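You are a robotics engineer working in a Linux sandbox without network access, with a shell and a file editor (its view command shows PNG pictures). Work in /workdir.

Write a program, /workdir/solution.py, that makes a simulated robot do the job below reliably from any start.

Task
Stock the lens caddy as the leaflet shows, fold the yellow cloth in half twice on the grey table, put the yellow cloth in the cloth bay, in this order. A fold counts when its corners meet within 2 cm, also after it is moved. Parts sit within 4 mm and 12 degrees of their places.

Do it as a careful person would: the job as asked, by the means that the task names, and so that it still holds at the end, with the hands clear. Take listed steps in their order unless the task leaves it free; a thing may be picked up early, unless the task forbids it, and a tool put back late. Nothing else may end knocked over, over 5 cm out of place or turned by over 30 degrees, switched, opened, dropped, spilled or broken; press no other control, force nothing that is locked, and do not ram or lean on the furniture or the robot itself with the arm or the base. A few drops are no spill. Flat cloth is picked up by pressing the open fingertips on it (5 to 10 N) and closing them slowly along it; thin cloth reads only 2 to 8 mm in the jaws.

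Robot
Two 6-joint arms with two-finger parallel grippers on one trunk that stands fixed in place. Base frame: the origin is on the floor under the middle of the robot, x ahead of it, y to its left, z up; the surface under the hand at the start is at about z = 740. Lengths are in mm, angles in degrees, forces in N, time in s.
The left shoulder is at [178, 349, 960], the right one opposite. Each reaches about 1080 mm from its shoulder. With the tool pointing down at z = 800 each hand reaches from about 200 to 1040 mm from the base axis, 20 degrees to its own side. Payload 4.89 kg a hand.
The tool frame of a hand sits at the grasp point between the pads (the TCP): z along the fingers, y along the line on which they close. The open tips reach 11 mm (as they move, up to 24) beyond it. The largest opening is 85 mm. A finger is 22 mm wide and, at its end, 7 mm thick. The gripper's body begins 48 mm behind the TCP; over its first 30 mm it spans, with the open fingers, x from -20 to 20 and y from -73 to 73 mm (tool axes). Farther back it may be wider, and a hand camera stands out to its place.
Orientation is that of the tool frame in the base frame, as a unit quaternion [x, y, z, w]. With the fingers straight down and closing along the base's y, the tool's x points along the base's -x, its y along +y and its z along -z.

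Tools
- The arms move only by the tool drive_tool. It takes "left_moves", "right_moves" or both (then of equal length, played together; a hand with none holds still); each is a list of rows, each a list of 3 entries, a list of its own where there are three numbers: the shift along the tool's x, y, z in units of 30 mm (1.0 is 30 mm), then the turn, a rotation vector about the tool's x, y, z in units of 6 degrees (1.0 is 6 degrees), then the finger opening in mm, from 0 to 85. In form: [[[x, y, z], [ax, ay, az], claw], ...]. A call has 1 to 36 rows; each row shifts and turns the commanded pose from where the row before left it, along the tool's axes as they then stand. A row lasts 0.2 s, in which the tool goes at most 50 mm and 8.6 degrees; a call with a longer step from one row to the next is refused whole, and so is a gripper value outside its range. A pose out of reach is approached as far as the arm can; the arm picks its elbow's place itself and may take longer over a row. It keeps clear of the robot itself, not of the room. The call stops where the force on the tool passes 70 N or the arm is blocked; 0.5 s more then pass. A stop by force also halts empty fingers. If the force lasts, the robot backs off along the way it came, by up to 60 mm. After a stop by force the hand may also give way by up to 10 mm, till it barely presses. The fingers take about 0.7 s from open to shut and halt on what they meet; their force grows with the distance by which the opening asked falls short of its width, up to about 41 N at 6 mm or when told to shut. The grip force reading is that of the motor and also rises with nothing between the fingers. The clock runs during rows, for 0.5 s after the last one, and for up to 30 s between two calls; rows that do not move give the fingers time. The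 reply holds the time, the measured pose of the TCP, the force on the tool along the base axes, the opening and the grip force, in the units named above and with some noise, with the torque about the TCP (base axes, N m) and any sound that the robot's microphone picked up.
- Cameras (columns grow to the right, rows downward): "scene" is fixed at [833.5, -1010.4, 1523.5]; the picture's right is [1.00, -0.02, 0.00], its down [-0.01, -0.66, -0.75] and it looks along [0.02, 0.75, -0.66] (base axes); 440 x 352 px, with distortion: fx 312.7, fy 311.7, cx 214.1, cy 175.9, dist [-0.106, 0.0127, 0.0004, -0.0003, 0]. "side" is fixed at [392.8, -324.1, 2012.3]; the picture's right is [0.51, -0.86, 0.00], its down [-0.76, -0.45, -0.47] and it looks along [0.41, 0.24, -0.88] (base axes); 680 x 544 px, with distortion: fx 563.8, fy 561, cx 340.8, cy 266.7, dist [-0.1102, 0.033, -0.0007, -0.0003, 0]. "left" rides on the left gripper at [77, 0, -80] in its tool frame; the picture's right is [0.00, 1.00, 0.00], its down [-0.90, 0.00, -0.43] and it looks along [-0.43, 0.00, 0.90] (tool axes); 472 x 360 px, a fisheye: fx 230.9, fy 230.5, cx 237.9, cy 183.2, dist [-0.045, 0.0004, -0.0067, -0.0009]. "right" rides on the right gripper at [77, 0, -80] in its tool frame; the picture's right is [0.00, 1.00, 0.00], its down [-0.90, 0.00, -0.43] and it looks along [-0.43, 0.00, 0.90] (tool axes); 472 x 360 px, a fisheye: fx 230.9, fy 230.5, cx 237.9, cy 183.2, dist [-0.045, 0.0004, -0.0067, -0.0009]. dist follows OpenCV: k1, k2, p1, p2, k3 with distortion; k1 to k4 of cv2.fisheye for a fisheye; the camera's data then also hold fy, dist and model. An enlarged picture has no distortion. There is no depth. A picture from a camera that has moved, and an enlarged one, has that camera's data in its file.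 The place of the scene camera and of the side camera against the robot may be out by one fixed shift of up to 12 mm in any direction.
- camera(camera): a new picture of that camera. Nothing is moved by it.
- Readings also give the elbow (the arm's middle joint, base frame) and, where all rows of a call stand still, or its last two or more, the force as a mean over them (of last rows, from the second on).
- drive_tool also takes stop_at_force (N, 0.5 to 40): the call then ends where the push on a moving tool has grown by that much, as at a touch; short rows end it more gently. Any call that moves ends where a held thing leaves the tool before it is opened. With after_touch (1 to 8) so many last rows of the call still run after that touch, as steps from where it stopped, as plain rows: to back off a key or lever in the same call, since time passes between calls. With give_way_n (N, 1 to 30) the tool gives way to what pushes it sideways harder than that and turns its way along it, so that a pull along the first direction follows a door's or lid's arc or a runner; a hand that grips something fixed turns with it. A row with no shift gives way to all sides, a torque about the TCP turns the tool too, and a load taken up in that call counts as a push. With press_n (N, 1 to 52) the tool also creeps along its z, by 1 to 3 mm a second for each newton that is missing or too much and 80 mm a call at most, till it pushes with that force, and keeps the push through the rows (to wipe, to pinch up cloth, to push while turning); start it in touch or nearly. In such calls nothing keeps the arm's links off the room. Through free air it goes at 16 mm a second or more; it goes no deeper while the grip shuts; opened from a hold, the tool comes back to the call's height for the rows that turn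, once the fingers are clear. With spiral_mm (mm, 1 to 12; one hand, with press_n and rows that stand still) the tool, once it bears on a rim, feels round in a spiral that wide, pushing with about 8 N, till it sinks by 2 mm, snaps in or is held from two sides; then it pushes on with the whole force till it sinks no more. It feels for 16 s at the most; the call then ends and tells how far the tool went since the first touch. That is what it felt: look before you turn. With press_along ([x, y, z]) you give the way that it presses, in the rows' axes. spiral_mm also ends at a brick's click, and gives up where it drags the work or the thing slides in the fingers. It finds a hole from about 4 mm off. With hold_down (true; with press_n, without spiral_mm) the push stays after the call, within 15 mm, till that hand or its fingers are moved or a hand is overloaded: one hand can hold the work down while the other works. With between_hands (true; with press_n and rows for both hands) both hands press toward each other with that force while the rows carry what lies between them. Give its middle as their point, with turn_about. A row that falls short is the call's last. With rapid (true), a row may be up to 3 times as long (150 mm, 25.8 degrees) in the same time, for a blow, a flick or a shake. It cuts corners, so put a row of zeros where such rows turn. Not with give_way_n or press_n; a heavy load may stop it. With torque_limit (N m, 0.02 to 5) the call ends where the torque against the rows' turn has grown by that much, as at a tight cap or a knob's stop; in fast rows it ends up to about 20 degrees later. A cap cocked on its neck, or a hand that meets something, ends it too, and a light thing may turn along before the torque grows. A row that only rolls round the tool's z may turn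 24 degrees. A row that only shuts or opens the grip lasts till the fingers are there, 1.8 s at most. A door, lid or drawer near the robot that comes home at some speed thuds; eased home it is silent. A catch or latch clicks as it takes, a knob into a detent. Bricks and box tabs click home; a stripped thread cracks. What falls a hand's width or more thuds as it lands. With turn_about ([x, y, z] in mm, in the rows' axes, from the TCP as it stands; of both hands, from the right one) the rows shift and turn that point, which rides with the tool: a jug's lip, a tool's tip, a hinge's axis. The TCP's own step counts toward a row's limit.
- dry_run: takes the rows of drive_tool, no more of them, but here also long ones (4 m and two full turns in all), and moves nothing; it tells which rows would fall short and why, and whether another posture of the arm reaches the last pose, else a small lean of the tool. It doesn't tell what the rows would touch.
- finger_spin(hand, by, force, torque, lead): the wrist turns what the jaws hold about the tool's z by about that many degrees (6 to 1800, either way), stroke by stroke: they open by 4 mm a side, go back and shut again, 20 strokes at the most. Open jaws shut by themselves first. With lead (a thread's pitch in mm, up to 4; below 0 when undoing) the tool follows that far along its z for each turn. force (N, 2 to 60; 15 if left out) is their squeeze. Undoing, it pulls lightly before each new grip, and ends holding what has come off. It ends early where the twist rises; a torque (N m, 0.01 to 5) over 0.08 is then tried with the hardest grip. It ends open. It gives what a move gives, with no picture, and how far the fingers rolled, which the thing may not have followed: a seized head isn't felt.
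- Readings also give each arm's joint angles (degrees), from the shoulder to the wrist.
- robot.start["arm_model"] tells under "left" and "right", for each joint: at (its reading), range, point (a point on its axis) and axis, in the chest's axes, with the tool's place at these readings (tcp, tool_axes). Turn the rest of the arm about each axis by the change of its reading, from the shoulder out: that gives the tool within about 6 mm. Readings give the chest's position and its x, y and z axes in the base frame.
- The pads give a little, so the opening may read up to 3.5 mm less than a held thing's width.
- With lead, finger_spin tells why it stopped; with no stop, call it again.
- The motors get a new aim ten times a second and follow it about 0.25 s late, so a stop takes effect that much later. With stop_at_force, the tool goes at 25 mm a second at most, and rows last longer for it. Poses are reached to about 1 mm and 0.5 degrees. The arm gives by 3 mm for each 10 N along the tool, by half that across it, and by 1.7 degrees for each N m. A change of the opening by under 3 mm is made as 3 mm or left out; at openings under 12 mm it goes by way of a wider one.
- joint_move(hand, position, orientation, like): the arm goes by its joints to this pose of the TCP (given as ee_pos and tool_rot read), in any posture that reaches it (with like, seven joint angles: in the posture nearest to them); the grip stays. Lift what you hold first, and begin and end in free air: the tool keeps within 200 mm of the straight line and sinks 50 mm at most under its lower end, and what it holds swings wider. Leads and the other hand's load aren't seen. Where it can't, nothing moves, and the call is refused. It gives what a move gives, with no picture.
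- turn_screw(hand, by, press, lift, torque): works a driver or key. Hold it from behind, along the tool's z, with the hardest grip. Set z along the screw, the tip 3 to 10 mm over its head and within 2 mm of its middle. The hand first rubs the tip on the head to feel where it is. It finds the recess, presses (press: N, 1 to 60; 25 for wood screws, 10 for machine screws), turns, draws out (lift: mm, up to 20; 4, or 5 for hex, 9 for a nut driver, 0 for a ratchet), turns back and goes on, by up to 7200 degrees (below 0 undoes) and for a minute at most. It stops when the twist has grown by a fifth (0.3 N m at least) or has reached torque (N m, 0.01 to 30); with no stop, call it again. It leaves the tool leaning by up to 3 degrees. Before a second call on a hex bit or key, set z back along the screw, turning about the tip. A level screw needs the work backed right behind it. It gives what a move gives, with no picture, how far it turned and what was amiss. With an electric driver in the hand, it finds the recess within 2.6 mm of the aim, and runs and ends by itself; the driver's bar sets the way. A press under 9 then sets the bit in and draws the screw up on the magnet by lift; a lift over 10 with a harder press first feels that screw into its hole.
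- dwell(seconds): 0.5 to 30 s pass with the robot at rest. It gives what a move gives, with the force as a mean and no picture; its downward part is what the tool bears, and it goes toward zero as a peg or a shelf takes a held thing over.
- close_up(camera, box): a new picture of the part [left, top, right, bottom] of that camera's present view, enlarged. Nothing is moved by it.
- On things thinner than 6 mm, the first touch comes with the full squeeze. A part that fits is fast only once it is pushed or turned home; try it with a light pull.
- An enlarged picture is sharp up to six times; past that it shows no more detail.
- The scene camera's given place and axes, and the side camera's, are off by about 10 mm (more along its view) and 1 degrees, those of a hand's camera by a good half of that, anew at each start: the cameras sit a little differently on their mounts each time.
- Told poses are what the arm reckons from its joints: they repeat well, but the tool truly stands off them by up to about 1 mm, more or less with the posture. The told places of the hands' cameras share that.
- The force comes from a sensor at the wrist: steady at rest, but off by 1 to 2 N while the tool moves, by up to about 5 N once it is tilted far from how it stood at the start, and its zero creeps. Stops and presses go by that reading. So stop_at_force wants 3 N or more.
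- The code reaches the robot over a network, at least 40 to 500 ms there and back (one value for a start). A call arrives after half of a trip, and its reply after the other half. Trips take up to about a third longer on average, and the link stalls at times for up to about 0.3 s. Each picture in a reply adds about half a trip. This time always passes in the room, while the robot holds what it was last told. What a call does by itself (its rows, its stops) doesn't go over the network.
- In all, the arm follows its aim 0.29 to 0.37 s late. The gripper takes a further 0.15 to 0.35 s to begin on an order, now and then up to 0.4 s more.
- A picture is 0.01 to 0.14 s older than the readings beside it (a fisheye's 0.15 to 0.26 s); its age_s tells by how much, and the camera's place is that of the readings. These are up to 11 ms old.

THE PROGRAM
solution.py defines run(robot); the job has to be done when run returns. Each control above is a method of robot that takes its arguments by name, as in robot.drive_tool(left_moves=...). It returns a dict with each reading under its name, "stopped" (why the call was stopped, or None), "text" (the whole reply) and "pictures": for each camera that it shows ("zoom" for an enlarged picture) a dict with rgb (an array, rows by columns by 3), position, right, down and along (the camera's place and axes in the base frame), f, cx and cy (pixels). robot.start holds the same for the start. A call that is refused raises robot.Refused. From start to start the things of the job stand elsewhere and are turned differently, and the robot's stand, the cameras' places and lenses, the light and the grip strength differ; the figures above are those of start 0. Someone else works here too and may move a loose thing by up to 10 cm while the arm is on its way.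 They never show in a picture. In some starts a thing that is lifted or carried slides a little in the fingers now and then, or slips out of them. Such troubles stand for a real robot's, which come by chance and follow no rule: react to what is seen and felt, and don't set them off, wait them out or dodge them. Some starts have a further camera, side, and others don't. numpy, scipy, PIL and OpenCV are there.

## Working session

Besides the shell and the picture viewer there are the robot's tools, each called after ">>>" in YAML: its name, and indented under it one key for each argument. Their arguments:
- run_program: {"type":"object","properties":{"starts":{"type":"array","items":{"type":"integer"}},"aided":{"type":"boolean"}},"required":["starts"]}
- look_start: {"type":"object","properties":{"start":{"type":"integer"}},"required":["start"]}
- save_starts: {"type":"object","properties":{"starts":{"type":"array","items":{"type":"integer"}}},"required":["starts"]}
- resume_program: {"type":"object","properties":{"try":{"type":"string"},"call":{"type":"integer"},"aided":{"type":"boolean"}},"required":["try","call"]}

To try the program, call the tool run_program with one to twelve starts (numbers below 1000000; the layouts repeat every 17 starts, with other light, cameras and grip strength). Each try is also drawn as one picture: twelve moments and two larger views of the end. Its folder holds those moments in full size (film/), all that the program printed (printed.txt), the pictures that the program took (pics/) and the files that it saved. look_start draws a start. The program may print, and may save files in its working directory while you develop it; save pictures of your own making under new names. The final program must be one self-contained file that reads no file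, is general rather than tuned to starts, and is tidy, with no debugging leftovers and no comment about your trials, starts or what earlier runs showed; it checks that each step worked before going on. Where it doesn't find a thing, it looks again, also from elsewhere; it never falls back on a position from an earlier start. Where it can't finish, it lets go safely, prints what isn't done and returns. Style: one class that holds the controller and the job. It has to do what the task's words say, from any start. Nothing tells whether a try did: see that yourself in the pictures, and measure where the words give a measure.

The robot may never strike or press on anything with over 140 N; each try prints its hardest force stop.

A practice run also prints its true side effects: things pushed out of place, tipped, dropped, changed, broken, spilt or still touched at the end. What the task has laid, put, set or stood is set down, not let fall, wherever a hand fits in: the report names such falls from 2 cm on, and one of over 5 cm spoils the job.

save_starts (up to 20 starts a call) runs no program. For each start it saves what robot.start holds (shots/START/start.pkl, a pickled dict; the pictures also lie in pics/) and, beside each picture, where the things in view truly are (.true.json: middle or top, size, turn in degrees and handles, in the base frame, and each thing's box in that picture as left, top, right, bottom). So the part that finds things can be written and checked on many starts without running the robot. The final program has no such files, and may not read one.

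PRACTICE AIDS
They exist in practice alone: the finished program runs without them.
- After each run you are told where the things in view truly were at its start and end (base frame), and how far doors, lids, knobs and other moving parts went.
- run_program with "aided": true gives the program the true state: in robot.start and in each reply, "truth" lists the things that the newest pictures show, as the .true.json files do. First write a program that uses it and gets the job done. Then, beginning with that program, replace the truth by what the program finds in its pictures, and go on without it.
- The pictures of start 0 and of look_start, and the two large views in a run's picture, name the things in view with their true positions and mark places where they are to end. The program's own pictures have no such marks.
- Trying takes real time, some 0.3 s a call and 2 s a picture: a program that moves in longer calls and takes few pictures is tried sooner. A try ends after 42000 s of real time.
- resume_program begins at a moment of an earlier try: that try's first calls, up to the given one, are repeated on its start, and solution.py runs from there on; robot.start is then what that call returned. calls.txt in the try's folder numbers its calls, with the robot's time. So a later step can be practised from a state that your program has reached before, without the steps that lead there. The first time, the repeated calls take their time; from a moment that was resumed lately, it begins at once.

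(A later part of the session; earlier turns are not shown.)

```bash
cd /workdir && cat src/20_camera.py src/25_table.py src/30_caddy.py src/40_shapes.py
```

```text
    # ----------------------------------------------------------------- cameras

    @staticmethod
    def project(picture, points):
        """The pixels at which a picture shows these points."""
        seen = (np.asarray(points, float) - picture["eye"]) @ picture["axes"]
        if picture.get("model") == "fisheye":
            aside = np.maximum(np.hypot(seen[..., 0], seen[..., 1]), 1e-9)
            angle = np.minimum(np.arctan2(aside, seen[..., 2]), 1.4)
            scale = angle * np.polyval(np.r_[picture["dist"][::-1], 1.0], angle ** 2) / aside
        else:
            scale = 1 / np.maximum(seen[..., 2], 1e-3)
        focal = np.array([picture["f"], picture.get("fy", picture["f"])])
        return seen[..., :2] * scale[..., None] * focal + [picture["cx"], picture["cy"]]

    @staticmethod
    def sample(image, pixels, outside=0.0):
        """The image's values at these pixels."""
        flat = np.clip(pixels.reshape(-1, 2), -9, 9999).astype(np.float32)
        grid = np.resize(flat, (len(flat) // 1000 + 1, 1000, 2))
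        values = cv2.remap(np.asarray(image, np.float32), grid, None, cv2.INTER_LINEAR,
                           borderValue=(outside,) * 4)
        return values.reshape(-1, *image.shape[2:])[:len(flat)].reshape(*pixels.shape[:-1], *image.shape[2:])

    @staticmethod
    def mounted(picture, mount):
        """The picture with its camera put right by the mount's shift and turn."""
        u, _, v = np.linalg.svd(np.array([picture["right"], picture["down"], picture["along"]]).T)
        axes = u @ v
        return dict(picture, eye=picture["position"] + axes @ mount[:3],
                    axes=axes @ Rotation.from_rotvec(mount[3:], degrees=True).as_matrix())

    def camera_at(self, hand, pose):
        """The hand's camera, without a picture, as it stands at a pose."""
        rotation = self.attitude(pose)
        told = {key: rotation.apply(self.lens[hand][key]) for key in ("position", "right", "down", "along")}
        told["position"] += pose[:3]
        return self.mounted({**self.lens[hand], **told}, self.mount[hand])

    def look(self, hand, points=None):
        """A new picture from a hand's camera, enlarged to the points if any are given."""
        pose = self.pose(hand)
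        box = None
        if points is not None:
            pixels = self.project(self.camera_at(hand, pose), points).reshape(-1, 2)
            low = np.maximum(pixels.min(0) - 3, 0)
            high = np.minimum(pixels.max(0) + 3, self.lens[hand]["rgb"].shape[1::-1])
            if 20 < (high - low).min() and (high - low).max() < 300:
                box = [int(edge) for edge in np.r_[low, high]]
        if box:
            picture = self.robot.close_up(camera=hand, box=box)["pictures"]["zoom"]
        else:
            picture = self.robot.camera(camera=hand)["pictures"][hand]
        return self.develop(hand, picture, pose, self.width(hand))

    def develop(self, hand, picture, pose, opening):
        """Adds to a picture its true camera, what the fingers hide, and colours set by the table's grey."""
        self.skews[hand].append(picture["position"] - pose[:3] - self.attitude(pose).apply(CAMERA_PLACE))
        position = picture["position"] - np.median(self.skews[hand], 0)
        picture = self.mounted(dict(picture, hand=hand, position=position, opening=opening), self.mount[hand])
        rgb = picture["rgb"].astype(np.float32)
        hidden = np.zeros(rgb.shape[:2], np.uint8)
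        if picture.get("model") == "fisheye":
            rows, columns = np.indices(hidden.shape)
            hidden[np.hypot(columns - picture["cx"], rows - picture["cy"]) > 0.99 * picture["f"]] = 1
        margin = 1.5 if self.mount[hand].any() else 6.0
        boxes = self.hand_boxes(opening)[:9]
        boxes[3, 0, 1], boxes[7, 1, 1] = max(boxes[3, 0, 1], 10), min(boxes[7, 1, 1], -10)
        boxes[8, 1, 2] = -55
        for low, high in boxes:
            corners = np.stack(np.meshgrid(*np.linspace(low - margin, high + margin, 4).T), -1).reshape(-1, 3)
            pixels = self.project(picture, pose[:3] + self.attitude(pose).apply(corners))
            cv2.fillConvexPoly(hidden, cv2.convexHull(np.clip(pixels, -3000, 3000).astype(np.int32)), 1)
        picture["open"] = 1.0 - hidden
        shown = rgb[hidden == 0]
        grey = shown[(np.ptp(shown, axis=1) < 0.2 * shown.max(1)) & (shown @ [1, -1.84, 1] > 0) & (shown.max(1) < 250)]
        if len(grey) > 500:
            grey = grey[grey.sum(1) > 0.6 * np.percentile(grey.sum(1), 90)]
            self.grey[hand] = np.maximum(np.median(grey, 0), 30)
        picture["tone"] = cv2.GaussianBlur(rgb, (0, 0), 0.7) / self.grey[hand].astype(np.float32)
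        picture["hsv"] = cv2.cvtColor(picture["tone"], cv2.COLOR_RGB2HSV)
        return picture

    def coloured(self, picture, colour):
        """Which pixels show this colour; a speck is a small patch of greys that stands out."""
        hue, saturation, value = np.moveaxis(picture["hsv"], -1, 0)
        if colour in COLOURS:
            first, last, pale, dark = COLOURS[colour]
            return ((hue - first) % 360 < last - first) & (saturation > pale) & (value > dark)
        if colour == "black":
            return value < 0.47
        if colour == "dusky":
            return (value < 0.34) | self.coloured(picture, "violet")
        if colour == "brown":
            return (value < 0.85) & (saturation < 0.55)
        if colour in ("white", "steel"):
            return (saturation < 0.25) & (value > (0.55 if colour == "white" else 0.25))
        if colour == "speck":
            spread = ndimage.maximum_filter(value, 11) - ndimage.minimum_filter(value, 11)
            return (spread > 0.16) & (ndimage.maximum_filter(saturation, 7) < 0.25)
        return value > -1

    @staticmethod
    def plane(low, high, pitch, z):
        """A level grid of points, indexed by x and then by y."""
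        x, y = np.meshgrid(np.arange(low[0], high[0], pitch), np.arange(low[1], high[1], pitch), indexing="ij")
        return np.stack([x, y, np.full(x.shape, float(z))], -1)

    def share(self, pictures, images, grid):
        """The mean of an image per picture over the pictures that show each grid point, and their count."""
        total, count = np.zeros(grid.shape[:-1]), np.zeros(grid.shape[:-1])
        for picture, image in zip(pictures, images):
            pixels = self.project(picture, grid)
            shown = self.sample(picture["open"], pixels) > 0.99
            total += shown * self.sample(image, pixels)
            count += shown
        return total / np.maximum(count, 1), count

    def viewpoint(self, hand, point, distance, yaw, lean=0.0):
        """The pose at which the camera sees the point from that far, clear of the fingers, or None.

        With no lean the fingers point straight down. The hand leans out as far as reach and wall demand.
        """
        point = np.asarray(point, float)
        yaw = self.wrap(yaw, self.bearing(hand, point))
        out = self.turn(-yaw).apply(self.unit((point - self.shoulder[hand]) * [1, 1, 0]))
        for more in range(0, 55, 5):
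            pose = np.array([0, 0, 0, yaw, lean + more * out[0], more * out[1]], float)
            pose[:3] = point - self.attitude(pose).apply(distance * SIGHT + CAMERA_PLACE)
            if self.fits(hand, pose, 10) and self.corners(pose, 85.0)[:, 2].min() > TABLE_Z + 115:
                return pose
        return None

    # ---------------------------------------------------- fitting known shapes

    def drawn(self, picture, body, points, tangents):
        """Pixels and pixel normals of a body's edge points, and the pixels per mm at each."""
        places = body[0] + body[1].apply(points)
        pixels = self.project(picture, places)
        along = self.unit(self.project(picture, places + 0.5 * body[1].apply(tangents)) - pixels)
        normals = np.stack([along[:, 1], -along[:, 0]], -1)
        across = self.unit(np.cross(body[1].apply(tangents), places - picture["eye"]))
        scale = np.abs(np.sum((self.project(picture, places + across) - pixels) * normals, -1))
        return pixels, normals, np.maximum(scale, 0.1)

    def edge_strength(self, picture, pixels, normals, blur):
        """How clearly, from 0 to 1, the picture has an edge across each normal."""
        key = ("tensor", round(blur, 1))
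        if key not in picture:
            smooth = cv2.GaussianBlur(np.log(picture["tone"] + 0.12), (0, 0), max(0.6, 0.6 * blur))
            dy, dx = np.gradient(smooth, axis=(0, 1))
            tensor = np.stack([(dx * dx).sum(-1), (dx * dy).sum(-1), (dy * dy).sum(-1)], -1)
            picture[key] = cv2.GaussianBlur(tensor, (0, 0), max(0.5, 0.5 * blur)) * (1.5 + blur) ** 2
        xx, xy, yy = np.moveaxis(self.sample(picture[key], pixels), -1, 0)
        across = xx * normals[..., 0] ** 2 + 2 * xy * normals[..., 0] * normals[..., 1] + yy * normals[..., 1] ** 2
        step = np.sqrt(np.maximum(across, 0)) - np.sqrt(np.maximum(xx + yy - across, 0))
        return np.maximum(step, 0) / (np.abs(step) + 0.12)

    def sweep(self, picture, shape, body, shifts, pitch):
        """How well the shape fits the picture at each of these shifts from the body's place."""
        points, tangents, patches = shape(picture, body)
        _, normals, scale = self.drawn(picture, body, points, tangents)
        pixels = self.project(picture, body[0] + shifts[:, None] + body[1].apply(points))
        shown = self.sample(picture["open"], pixels) > 0.99
        strength = self.edge_strength(picture, pixels, normals, 0.5 * pitch * np.median(scale))
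        score = np.where(shown, strength, 0.15).mean(1)
        right = []
        for colour, places in patches.items():
            pixels = self.project(picture, body[0] + shifts[:, None] + body[1].apply(places))
            shown = self.sample(picture["open"], pixels) > 0.99
            right.append(np.where(shown, self.sample(self.coloured(picture, colour), pixels), 0.5).mean(1))
        return score * np.mean(right, 0) ** 2 if right else score

    def search(self, picture, shape, body, span, pitch):
        """The best fit of the shape within span of the body's place, and its score."""
        shifts = self.plane((-span, -span), (span + 0.1, span + 0.1), pitch, 0).reshape(-1, 3)
        scores = self.sweep(picture, shape, body, shifts, pitch)
        return (body[0] + shifts[scores.argmax()], body[1]), scores.max()

    def match(self, picture, shape, body, reach):
        """Pairs the shape's edge points with the nearest clear edges within reach mm of them."""
        points, tangents, _ = shape(picture, body)
        pixels, normals, scale = self.drawn(picture, body, points, tangents)
        offsets = np.linspace(-1, 1, 41) * (reach * scale[:, None] + 1.5)
        line = pixels[:, None] + offsets[..., None] * normals[:, None]
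        aside = normals[:, None, ::-1] * [1, -1]
        strip = sum(self.sample(picture["tone"], line + k * aside) for k in (-1.5, 0, 1.5)) / 3
        slope = np.linalg.norm(ndimage.gaussian_filter1d(strip, 1.5, axis=1, order=1), axis=-1)
        slope /= (strip.mean((1, 2))[:, None] + 0.12) * np.diff(offsets)[:, :1]
        peak = (slope > np.roll(slope, 1, 1)) & (slope >= np.roll(slope, -1, 1))
        peak[:, [0, -1]] = False
        best = (slope * peak * np.exp(-np.linspace(-1.3, 1.3, 41) ** 2)).argmax(1)
        index = np.arange(len(points))
        shown = self.sample(picture["open"], line).min(1) > 0.99
        found = shown & peak[index, best] & (slope[index, best] > 0.03)
        return dict(picture=picture, points=points[found], pixels=line[index, best][found],
                    normals=normals[found] / scale[found, None], shown=shown.sum())

    def solve(self, matches, body, slack, axes=Rotation.identity()):
        """Moves the body, by about slack along and about the axes, onto its matched edges.

        With twelve slacks the camera's mount is fitted too. Returns the body and how
        much of its visible outline lies on edges.
        """
        slack = np.asarray(slack, float)
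        free = slack > 0
        hand = matches[0]["picture"]["hand"]

        def unpack(values):
            change = np.zeros(len(slack))
            change[free] = values * slack[free]
            swing = Rotation.from_rotvec(axes.apply(change[3:6]), degrees=True)
            return (body[0] + axes.apply(change[:3]), swing * body[1]), change[6:]

        def misses(values):
            moved, mount = unpack(values)
            out = []
            for pair in matches:
                picture = self.mounted(pair["picture"], mount) if len(mount) else pair["picture"]
                pixels = self.project(picture, moved[0] + moved[1].apply(pair["points"]).reshape(-1, 3))
                out.append(np.sum((pixels - pair["pixels"]) * pair["normals"], -1))
            return np.concatenate(out + [0.3 * values])

        if sum(len(pair["points"]) for pair in matches) < 12:
            return body, 0.0
        rough = least_squares(misses, np.zeros(free.sum()), loss="soft_l1", f_scale=0.3)
        fine = least_squares(misses, rough.x, loss="cauchy", f_scale=0.3)
        moved, mount = unpack(fine.x)
        if len(mount):
            self.mount[hand] = mount
        pixel = np.concatenate([np.linalg.norm(pair["normals"], axis=-1) for pair in matches])
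        close = np.sum(np.abs(fine.fun[:-free.sum()]) < np.maximum(0.7, pixel))
        return moved, close / sum(pair["shown"] for pair in matches)

    def align(self, picture, shape, body, slack, reaches=(2.5, 1.2), axes=Rotation.identity()):
        """Fits the shape to the picture's edges from close by."""
        quality = 0.0
        for reach in reaches:
            body, quality = self.solve([self.match(picture, shape, body, reach)], body, slack, axes)
        return body, quality

    # --------------------------------------------------------------- the table

    def survey(self, hand, views):
        """Pictures of the table from high above, for views given as x, y and lean."""
        pictures = []
        for x, y, lean in views:
            pose = self.viewpoint(hand, [x, y, TABLE_Z], 420, 0, lean)
            if pose is not None:
                self.travel(hand, pose, rest=2)
                pictures.append(self.look(hand))
                if self.held:
                    self.carried()
                    pictures[-1] = self.without(pictures[-1], [self.held])
        return pictures

    def spot_table(self, pictures):
        """The low and high corner of the table's top, or None."""
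        grid = self.plane((250, -1000), (1300, 800), 4.0, TABLE_Z)
        grey = [(picture["hsv"][..., 1] < 0.13) & (picture["hsv"][..., 2] > 0.55)
                & (picture["tone"] @ [1, -1.88, 1] > 0) for picture in pictures]
        top = self.share(pictures, grey, grid)[0]
        bounds = np.zeros((2, 2))
        for axis, least in ((1, 800), (0, 380)):
            steps = ndimage.gaussian_filter1d(top.sum(1 - axis), 1.0, order=1)
            line = grid[..., axis].mean(1 - axis)
            pairs = (steps[:, None] - steps) * (line - line[:, None] > least)
            bounds[:, axis] = line[list(np.unravel_index(pairs.argmax(), pairs.shape))]
            top *= np.abs(grid[..., 1] - (bounds[1, 1] - 300)) < 300
        return bounds if pairs.max() > 20 else None

    def find_table(self):
        """Finds the table's top from above, with both hands' cameras."""
        for _ in range(2):
            pictures = self.survey("right", [(560, -400, 0), (820, -330, 26)])
            self.park("right")
            pictures += self.survey("left", [(560, 30, 0), (560, 330, 0), (840, 330, 26), (840, 30, 26)])
            self.table = self.spot_table(pictures)
            if self.table is not None:
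                return
        raise self.Unfinished("the table was not found")

    def overview(self, hand):
        """Pictures of the table from a hand's side."""
        self.park(OTHER[hand])
        self.opening[hand] = self.opening[hand] if self.held else 85.0
        (front, right), (back, left) = self.table
        lanes = left - np.array([110, 370, 630]) if hand == "left" else right + np.array([260, 520])
        near, far = [[(x, y, lean) for y in lanes] for x, lean in ((front + 110, 0), (back - 150, 10))]
        return self.survey(hand, near + far[::-1])

    def spot_leaflet(self, pictures):
        """The middle of the lower edge of the leaflet on its easel, or None."""
        foot = np.array([[0, -EASEL_HALF, 2], [0, EASEL_HALF, 2]])
        corners = np.vstack([foot, foot[::-1] + EASEL_TOP])
        sides = np.roll(corners, -1, 0) - corners
        points = (corners + np.linspace(0.05, 0.95, 20)[:, None, None] * sides).reshape(-1, 3)
        outline = points, np.tile(self.unit(sides), (20, 1)), {}
        shifts = self.plane((-50, -50), (50, 50), 5.0, 0).reshape(-1, 3)
        best, most = None, 0.3
        for place in self.plane(self.table[0] + [50, 200], self.table[1] - [100, 150], 100.0, TABLE_Z).reshape(-1, 3):
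            body = place, Rotation.identity()
            scores = np.mean([self.sweep(picture, lambda *_: outline, body, shifts, 5.0) for picture in pictures], 0)
            if scores.max() > most:
                best, most = place + shifts[scores.argmax()], scores.max()
        self.note("leaflet", best, most)
        return best

    # --------------------------------------------------------------- the caddy

    def in_caddy(self, point):
        return self.caddy[0] + self.caddy[1].apply(point)

    def hole(self, name):
        """Where a part's foot stands when it is in its hole."""
        return self.in_caddy([*PARTS[name]["hole"][:2], CADDY_FLOOR])

    def caddy_shape(self, picture, body):
        """The rims of the empty holes and the walls' upper edges."""
        points, tangents = [], []
        for name, part in PARTS.items():
            if name not in self.stocked:
                x, y, radius = part["hole"]
                angle = np.linspace(0, 2 * np.pi, 40, endpoint=False)
                ring = np.stack([np.cos(angle), np.sin(angle), 0 * angle], -1)
                points.append([x, y, FOAM_TOP] + radius * ring)
                tangents.append(np.cross(UP, ring))
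        eye = body[1].inv().apply(picture["eye"] - body[0])
        for axis in (0, 1):
            for sign in (-1, 1):
                wall = np.zeros((int(CADDY_HALF[1 - axis] / 8), 3))
                wall[:, axis] = sign * CADDY_HALF[axis]
                wall[:, 1 - axis] = np.linspace(-0.95, 0.95, len(wall)) * CADDY_HALF[1 - axis]
                wall[:, 2] = CADDY_TOP if sign * eye[axis] < CADDY_HALF[axis] else 0.5
                points.append(wall)
                tangents.append(np.tile(np.eye(3)[1 - axis], (len(wall), 1)))
        return np.concatenate(points), np.concatenate(tangents), {}

    def spot_caddy(self, pictures):
        """The caddy's rough place from its blue bay and dark foam, or None."""
        grid = self.plane(self.table[0] - 30, self.table[1] + 30, 5.0, TABLE_Z + 20)
        blue = [self.coloured(picture, "blue") | self.stowed & self.coloured(picture, "yellow") for picture in pictures]
        dark = [tint | (picture["hsv"][..., 2] < 0.62) for tint, picture in zip(blue, pictures)]
        blue, dark = (self.share(pictures, masks, grid)[0].astype(np.float32) for masks in (blue, dark))
        around = self.plane((-200, -200), (201, 201), 5.0, 0)
        best, most = None, 0.75
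        for angle in range(0, 360, 3):
            local = self.turn(-angle).apply(around.reshape(-1, 3))[:, :2].reshape(*around.shape[:2], 2)
            outside = (np.abs(local) - CADDY_HALF).max(-1)
            bay, foam = (outside < 0) & (local[..., 1] > -15), (outside < 0) & (local[..., 1] < -15)
            rim = (outside > 4) & (outside < 20)
            score = (cv2.filter2D(blue, -1, bay / bay.sum() - 0.5 * foam / foam.sum() - 0.5 * rim / rim.sum())
                     + cv2.filter2D(dark, -1, 0.7 * (foam / foam.sum() - rim / rim.sum())))
            if score.max() > most:
                most = score.max()
                best = grid.reshape(-1, 3)[score.argmax()] * [1, 1, 0] + TABLE_Z * UP, self.turn(angle)
        self.note("spot caddy", most)
        return best

    def fit_caddy(self, picture, span):
        """The caddy as a picture shows it, within span of where it was, and the fit's quality."""
        turns = [self.turn(angle) * self.caddy[1] for angle in ((-2.5, 0, 2.5) if span > 6 else (0,))]
        body, _ = max((self.search(picture, self.caddy_shape, (self.caddy[0], rotation), span, 2.0)
                       for rotation in turns), key=lambda found: found[1])
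        slack = [3, 3, 0, 0, 0, 2 if span > 6 else 0.2] if self.mount[picture["hand"]].any() else [3, 3, 5, 0.5, 0.5, 2]
        return self.align(picture, self.caddy_shape, body, slack, (3.0, 1.5, 1.0))

    def foam_corners(self):
        return self.in_caddy([[x, y, FOAM_TOP] for x in (-102, 102) for y in (-168, -8)])

    def calibrate(self, hand):
        """Finds how the hand's camera sits on its mount, from views of the caddy's holes."""
        self.opening[hand] = 85.0
        matches = []
        for yaw, distance, lean, aside in CALIBRATION_VIEWS:
            middle = self.in_caddy(FOAM_MIDDLE)
            yaw += self.bearing(hand, middle)
            poses = (self.viewpoint(hand, middle + self.turn(yaw).apply([0, aside, 0]), distance + more, yaw, lean)
                     for more in range(0, 200, 25))
            pose = next((pose for pose in poses if pose is not None), None)
            if pose is None:
                continue
            self.travel(hand, pose, TABLE_Z + 160, rest=2)
            picture = self.look(hand, self.foam_corners())
            body, quality = self.fit_caddy(picture, 26)
            if quality > 0.55:
                matches.append(self.match(picture, self.caddy_shape, body, 1.0))
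        if len(matches) < 4:
            return False
        slack = [20, 20, 0, 0, 0, 5, 1, 1, 1, 0.12, 0.12, 0.12]
        body, quality = self.solve(matches, self.caddy, slack)
        matches = [self.match(self.mounted(pair["picture"], self.mount[hand]), self.caddy_shape, body, 1.0)
                   for pair in matches]
        body, quality = self.solve(matches, body, slack)
        self.note("calibration", hand, self.mount[hand], quality, body[0], body[1].as_euler("ZYX", degrees=True)[0])
        if quality < 0.65:
            self.mount[hand] = np.zeros(6)
            return False
        self.caddy = body
        return True

    # ---------------------------------------------------------- seeing the parts

    @staticmethod
    def height(name):
        return max(point[0] for point in PARTS[name]["profile"])

    @staticmethod
    def tilt(body):
        return np.degrees(np.arccos(np.clip(body[1].apply(UP)[2], -1, 1)))

    def part_shape(self, name):
        """The function that gives a part's visible edges and colour patches in a picture."""
        profile = PARTS[name]["profile"]
        heights = np.array([0.0] + [point[0] for point in profile] + [profile[-1][0]])
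        radii = np.array([0.0] + [point[1] for point in profile] + [0.0])
        colours = [profile[0][2]] + [point[2] for point in profile]
        slopes = self.unit(np.stack([np.diff(radii), np.diff(heights)], -1))
        angle = np.linspace(0, 2 * np.pi, 36, endpoint=False)
        ring = np.stack([np.cos(angle), np.sin(angle), 0 * angle], -1)
        section = np.stack([np.where(radii > 0, radii, -2), heights + 1], -1)
        solid = cv2.fillPoly(np.zeros((1000, 300), np.uint8), [(10 * section).astype(np.int32)], 1)
        solid = cv2.erode(solid, np.ones((7, 7), np.uint8))

        def shape(picture, body):
            eye = body[1].inv().apply(picture["eye"] - body[0])

            def visible(points):
                rays = points[:, None] + np.arange(2, 80, 2.0)[:, None] * self.unit(eye - points)[:, None]
                cuts = np.stack([np.hypot(rays[..., 0], rays[..., 1]), rays[..., 2] + 1], -1)
                columns, rows = np.moveaxis(np.clip(10 * cuts, 0, [299, 999]).astype(int), -1, 0)
                return ~solid[rows, columns].any(1) & (points[:, 2] > foam)

            square = np.array([np.sum((dz * ring - dr * UP) * self.unit(eye - radii[k] * ring - heights[k] * UP), -1)
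                               for k, (dr, dz) in enumerate(slopes)])
            facing = square > 0
            sunk = self.caddy is not None and max(self.ground(body[0]), body[0][2]) < TABLE_Z + 2 * CADDY_FLOOR
            foam = FOAM_TOP - CADDY_FLOOR + 1 if sunk and self.ground(body[0]) > TABLE_Z and self.tilt(body) < 15 else -1
            points, tangents, patches = [], [], {}
            for k, (dr, dz) in enumerate(slopes):
                if k:
                    marked = colours[k] != colours[k - 1]
                    rim = (facing[k] != facing[k - 1]) | (facing[k] & marked)
                    rim &= np.arange(len(ring)) % (1 if radii[k] > 10 else 2) == 0
                    points.append(radii[k] * ring[rim] + heights[k] * UP)
                    tangents.append(np.cross(UP, ring[rim]))
                length = np.hypot(radii[k + 1] - radii[k], heights[k + 1] - heights[k])
                steps = (np.arange(int(length / 3)) + 0.5)[:, None] * length / max(int(length / 3), 1)
                graze = (radii[k] + dr / max(dz, 1e-6) * (eye[2] - heights[k])) / np.hypot(*eye[:2])
                for sign in (-1, 1) if abs(graze) < 1 else ():
                    out = self.turn(sign * np.degrees(np.arccos(graze))).apply(self.unit(eye * [1, 1, 0]))
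                    points.append((radii[k] + steps * dr) * out + (heights[k] + steps * dz) * UP)
                    tangents.append(np.tile(dr * out + dz * UP, (len(steps), 1)))
                front = ring[square[k] > max(0.25, 0.7 * square[k].max())][1::3]
                for step in steps[1:-1:2, 0] if radii[k] > 7 else ():
                    patch = (radii[k] + step * dr) * front + (heights[k] + step * dz) * UP
                    patches.setdefault(colours[k], []).extend(patch[visible(patch)])
            points, tangents = np.concatenate(points), np.concatenate(tangents)
            shown = visible(points)
            patches = {colour: np.array(patch) for colour, patch in patches.items() if len(patch) > 3}
            return points[shown], tangents[shown], patches

        return shape
```

```bash
cd /workdir && cat src/45_spot.py src/55_arms.py
```

```text
    def surface(self, name, body):
        """Points all over a part."""
        heights, radii = np.array([point[:2] for point in PARTS[name]["profile"]], float).T
        angle = np.linspace(0, 2 * np.pi, 16, endpoint=False)
        ring = np.stack([np.cos(angle), np.sin(angle), 0 * angle], -1)
        heights = np.maximum.accumulate(heights) + 1e-3 * np.arange(len(heights))
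        points = [np.interp(z, heights, radii) * ring + z * UP for z in np.linspace(0, self.height(name), 13)]
        return body[0] + body[1].apply(np.concatenate(points))

    def without(self, picture, names):
        """The picture with these parts marked as hiding what lies behind them."""
        clear = picture["open"].copy()
        for name in names:
            pixels = np.clip(self.project(picture, self.surface(name, self.parts[name])), -3000, 3000)
            hull = cv2.convexHull(pixels.astype(np.int32))
            cv2.fillConvexPoly(clear, hull, 0.0)
            cv2.polylines(clear, [hull], True, 0.0, 3)
        return dict(picture, open=clear)

    def shows(self, picture, points):
        """Whether the points are in view, not far off and not behind the fingers."""
        points = np.atleast_2d(points)
        near = np.linalg.norm(points - picture["eye"], axis=-1) < 620
        return np.mean(near & (self.sample(picture["open"], self.project(picture, points)) > 0.99)) > 0.8

    def hints(self, name, pictures, level, count):
        """The places on a level over the table at which the pictures agree on a part's telling colour."""
        colour = PARTS[name]["mark"][0]
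        grid = self.plane(self.table[0], self.table[1], 4.0, TABLE_Z + level)
        hint = self.share(pictures, [self.coloured(picture, colour) for picture in pictures], grid)[0]
        hint = ndimage.gaussian_filter(hint, 1.5) - 0.7 * ndimage.gaussian_filter(hint, 9.0)
        for other, body in self.parts.items():
            middle = body[0] + body[1].apply(self.height(other) / 2 * UP)
            hint[np.linalg.norm(grid[..., :2] - middle[:2], axis=-1) < PARTS[other]["hole"][2] + 8] = 0
        hint[grid[..., 1] < self.table[1][1] - 900] = 0
        peaks = (hint == ndimage.maximum_filter(hint, 7)) & (hint > 0.1)
        return grid[peaks][np.argsort(-hint[peaks])[:4 * count if colour == "speck" else count]]

    def rate(self, name, pictures, bodies, span, pitch):
        """Shifts each guess at a part to where the pictures together fit it best; the best first, with scores."""
        shifts = self.plane((-span, -span), (span + 0.1, span + 0.1), pitch, 0).reshape(-1, 3)
        shape, found = self.part_shape(name), []
        for body in bodies:
            views = [picture for picture in pictures if self.shows(picture, body[0] + body[1].apply(30 * UP))]
            views = sorted(views, key=lambda picture: np.linalg.norm(picture["eye"] - body[0]))[:4]
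            if views:
                scores = sum(self.sweep(picture, shape, body, shifts, pitch) for picture in views) / (len(views) + 0.4)
                found.append((scores.max(), (body[0] + shifts[scores.argmax()], body[1])))
        return sorted(found, key=lambda entry: -entry[0])

    def resting(self, name, mark, heading, tilt):
        """A part tilted towards a heading, with its mark over this place and its lowest point on the ground."""
        rotation = Rotation.from_euler("ZY", [heading, tilt], degrees=True)
        foot = mark - rotation.apply(PARTS[name]["mark"][1] * UP)
        points = self.surface(name, (foot, rotation))
        lowest = points[points[:, 2].argmin()]
        return foot + (self.ground(mark if tilt % 90 == 0 else lowest) - lowest[2]) * UP, rotation

    def spot_part(self, name, pictures):
        """A part that stands upright, or None."""
        places = self.hints(name, pictures, PARTS[name]["mark"][1], 6)
        found = self.rate(name, pictures, [self.resting(name, place, 0, 0) for place in places], 12, 3.0)
        self.note("spot", name, [(round(float(s), 2), b[0].round().tolist()) for s, b in found[:3]])
        for score, body in found[:4]:
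            body = body if score > 0.45 else score > 0.2 and self.inspect(name, body, 12)
            if body:
                return body
        return None

    def spot_fallen(self, name, pictures):
        """A part that lies, leans or stands on its head, or None."""
        radius = PARTS[name]["hole"][2]
        places = [*self.hints(name, pictures, radius + 3, 3), *self.hints(name, pictures, FOAM_TOP + radius, 2)]
        guesses = [self.resting(name, place, heading, 90) for place in places for heading in range(0, 360, 20)]
        guesses += [self.resting(name, place, 0, tilt) for place in places for tilt in (0, 180)]
        tried = []
        for score, body in self.rate(name, pictures, guesses, 16, 4.0):
            mark = body[0] + body[1].apply(PARTS[name]["mark"][1] * UP)
            if len(tried) < 3 and score > 0.08 and all(np.linalg.norm(mark - other) > 50 for other in tried):
                tried.append(mark)
                self.note("fallen?", name, score, body[0], body[1].apply(UP))
                found = self.inspect_fallen(name, mark)
                if found:
                    return found
        return None

    def inspect_fallen(self, name, mark):
        """Looks from three sides at a part that may lie in any way near a place."""
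        pictures = []
        for turn, lean in ((0, 0), (70, 22), (-70, 22)):
            if self.go_see(mark, 280, turn, lean):
                pictures.append(self.without(self.look(WORKER, mark + 105 * AROUND), set(self.parts) - {name}))
        ways = [(heading, 90) for heading in range(0, 360, 10)] + [(0, 0), (0, 180)]
        ways += [(heading, tilt) for tilt in (15, 32, 50, 65, 78, 102, 115, 130) for heading in range(0, 360, 20)]
        guesses = [self.resting(name, mark, *way) for way in ways]
        guesses += [(foot + lift * UP, rotation) for foot, rotation in guesses[:36] for lift in (-18, 10, 20)]
        shape, fits = self.part_shape(name), []
        for _, body in self.rate(name, pictures, guesses, 16, 4.0)[:10]:
            for reach in (5.0, 3.0, 1.5, 1.0):
                matches = [self.match(picture, shape, body, reach) for picture in pictures]
                body, quality = self.solve(matches, body, [5, 5, 5, 8, 8, 0], body[1])
            fits += [(score * quality, body) for score, _ in self.rate(name, pictures, [body], 0, 1.5)]
        score, body = max(fits, key=lambda fit: fit[0], default=(0, None))
        for picture in pictures[:3] if body else ():
            self.note("fallen", name, score, body[0], body[1].apply(UP), picture=picture, shape=shape, body=body)
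        return body if score > 0.22 else None

    def ground(self, place):
        """The height of what a thing at this place would stand on."""
        local = self.caddy[1].inv().apply(np.r_[place[:2], TABLE_Z] - self.caddy[0])
        if (np.abs(local[:2]) > CADDY_HALF).any():
            return TABLE_Z
        sunk = any(np.hypot(*(local[:2] - part["hole"][:2])) < part["hole"][2] / 2 for part in PARTS.values())
        return TABLE_Z + (CADDY_FLOOR if sunk or local[1] > BAY_MIDDLE[1] - BAY_HALF[1] else FOAM_TOP)

    def fit_part(self, name, picture, body, span):
        """An upright part as a picture shows it within span of a place, or None."""
        shape = self.part_shape(name)
        nearer = [other for other, (place, _) in self.parts.items() if other != name
                  and np.linalg.norm(place - picture["eye"]) < np.linalg.norm(body[0] - picture["eye"])]
        picture = self.without(picture, nearer)
        body, score = self.search(picture, shape, body, span, 2.0)
        body, quality = self.align(picture, shape, body, [2, 2, 0, 0, 0, 0])
        self.note("fit", name, score, quality, body[0], picture=picture, shape=shape, body=body)
        return body if score > 0.27 and quality > 0.55 else None

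    def go_see(self, point, distance, turn, lean):
        """Brings the working hand's camera to bear on a point; tells whether it could."""
        for more in range(0, 150, 25):
            pose = self.viewpoint(WORKER, point, distance + more, self.bearing(WORKER, point) + turn, lean)
            if pose is not None:
                return not self.travel(WORKER, pose, rest=2)
        return False

    def inspect(self, name, body, span):
        """Looks closely, from one side after another, for an upright part near a place."""
        for turn in (0, 60, -60):
            if self.go_see(body[0] + 30 * UP, 250, turn, 25):
                found = self.fit_part(name, self.look(WORKER, self.around(name, body, span)), body, span)
                if found:
                    return found
        return None

    def around(self, name, body, span):
        """Points that bound a part wherever it is within span."""
        return (self.surface(name, body)[::4, None] + (span + 6) * AROUND).reshape(-1, 3)

    def find_caddy(self, pictures):
        """Finds the caddy anew, and with it the parts that it holds."""
        body = self.spot_caddy(pictures)
        if body is None:
            return False
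        self.caddy = body
        return self.check_caddy() if self.mount[WORKER].any() else self.calibrate(WORKER)

    def check_caddy(self):
        """Looks, from one side after another, for the caddy near its place; tells whether it is there."""
        return any(self.go_see(self.in_caddy(FOAM_MIDDLE), 330, turn, 0) and self.follow_caddy(self.look(WORKER), 16)
                   for turn in (0, 70, -70))

    def follow_caddy(self, picture, span):
        """Brings the caddy's place up to date from a picture; tells whether the picture showed it."""
        if self.held:
            self.carried()
        body, quality = self.fit_caddy(self.without(picture, self.parts), span)
        self.note("caddy", quality, body[0], body[1].as_euler("ZYX", degrees=True)[0], picture=self.without(picture, self.parts), shape=self.caddy_shape, body=body)
        if quality < 0.55:
            return False
        self.caddy = body
        self.parts.update({name: (self.hole(name), Rotation.identity()) for name in self.stocked})
        return True

    def find_things(self):
        """Finds the caddy, the cloth and every loose part anew."""
        self.parts = {}
        for _ in range(3):
            pictures = self.overview(WORKER)
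            if self.find_caddy(pictures):
                break
        else:
            raise self.Unfinished("the caddy was not found")
        pictures = [self.mounted(picture, self.mount[WORKER]) for picture in pictures]
        self.heap = self.spot_cloth(pictures)
        for spot in (self.spot_part, self.spot_fallen):
            for name in sorted(PARTS, key=lambda name: PARTS[name]["mark"][0] == "speck"):
                body = name not in self.parts and spot(name, pictures)
                if body:
                    self.parts[name] = body

    # -------------------------------------------------------- both arms at once

    def limbs(self, hand, pose):
        """Balls, as x, y, z and radius, that fill a hand and its arm at a pose."""
        rotation = self.attitude(pose)
        along = rotation.apply(UP)
        wrist = pose[:3] - WRIST_BACK * along
        aside = self.turn(self.bearing(hand, wrist)).apply([0.0, 1.0, 0.0])
        link = wrist - WRIST_AHEAD * self.unit(np.cross(along, aside))
        forearm = link + SIDE[hand] * WRIST_ASIDE * aside
        back = self.shoulder[hand] - forearm
        rise = self.unit(np.cross(aside, back)) * np.sqrt(max(0.0, ARM_SPAN ** 2 - back @ back))
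        elbow, inboard = forearm + 0.47 * back + 0.5 * rise, -SIDE[hand] * WRIST_ASIDE * aside
        balls = [np.c_[pose[:3] + rotation.apply(HAND_BALLS[:, :3]), HAND_BALLS[:, 3]]]
        for start, end, radius in ((wrist + 60 * along, wrist - 15 * along, 58), (link, forearm, 58),
                                   (forearm, elbow, 52), (elbow, elbow + inboard, 66),
                                   (elbow + inboard, self.shoulder[hand] + inboard, 60)):
            balls.append(np.c_[np.linspace(start, end, 7), np.full(7, radius)])
        return np.vstack(balls)

    @staticmethod
    def apart(some, others):
        """The least distance between two sets of balls."""
        distances = np.linalg.norm(some[:, None, :3] - others[:, :3], axis=-1)
        return (distances - some[:, None, 3] - others[:, 3]).min(initial=1000.0)

    def tips_at(self, place, yaw, pitch=0.0, roll=0.0):
        """The pose that has the shut fingers' tips at a place."""
        pose = np.array([0, 0, 0, yaw, pitch, roll], float)
        pose[:3] = place - self.attitude(pose).apply(self.tip_length(0) * UP)
        return pose

    def tips(self, hand):
        pose = self.pose(hand)
        return pose[:3] + self.attitude(pose).apply(self.tip_length(0) * UP)

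    def allowed(self, hand, options, rises):
        """Of the options, each a cost and a pose, those that clear the room at these rises; the cheapest first."""
        for cost, pose in sorted(options, key=lambda option: option[0]):
            if all(self.fits(hand, self.raised(pose, rise), 5, PINCH) for rise in rises):
                balls = self.limbs(hand, pose)
                if self.apart(balls, self.clutter) > 2 and (balls[2:, 2] - balls[2:, 3]).min() > TABLE_Z:
                    yield cost, pose, balls

    def easiest(self, options, rises=(0,), gap=ARM_GAP):
        """The least cost at which each hand takes one of its options clear of the other, and the poses."""
        streams = [self.allowed(hand, options[hand], rises) for hand in options]
        found = [[] for _ in options]
        for count in (1, 8, 60):
            found = [some + list(islice(stream, count)) for some, stream in zip(found, streams)]
            for choice in sorted(product(*found), key=lambda choice: sum(option[0] for option in choice)):
                if len(choice) < 2 or self.apart(choice[0][2], choice[1][2]) > gap:
                    return sum(option[0] for option in choice), {hand: one[1] for hand, one in zip(options, choice)}
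        return np.inf, None
```

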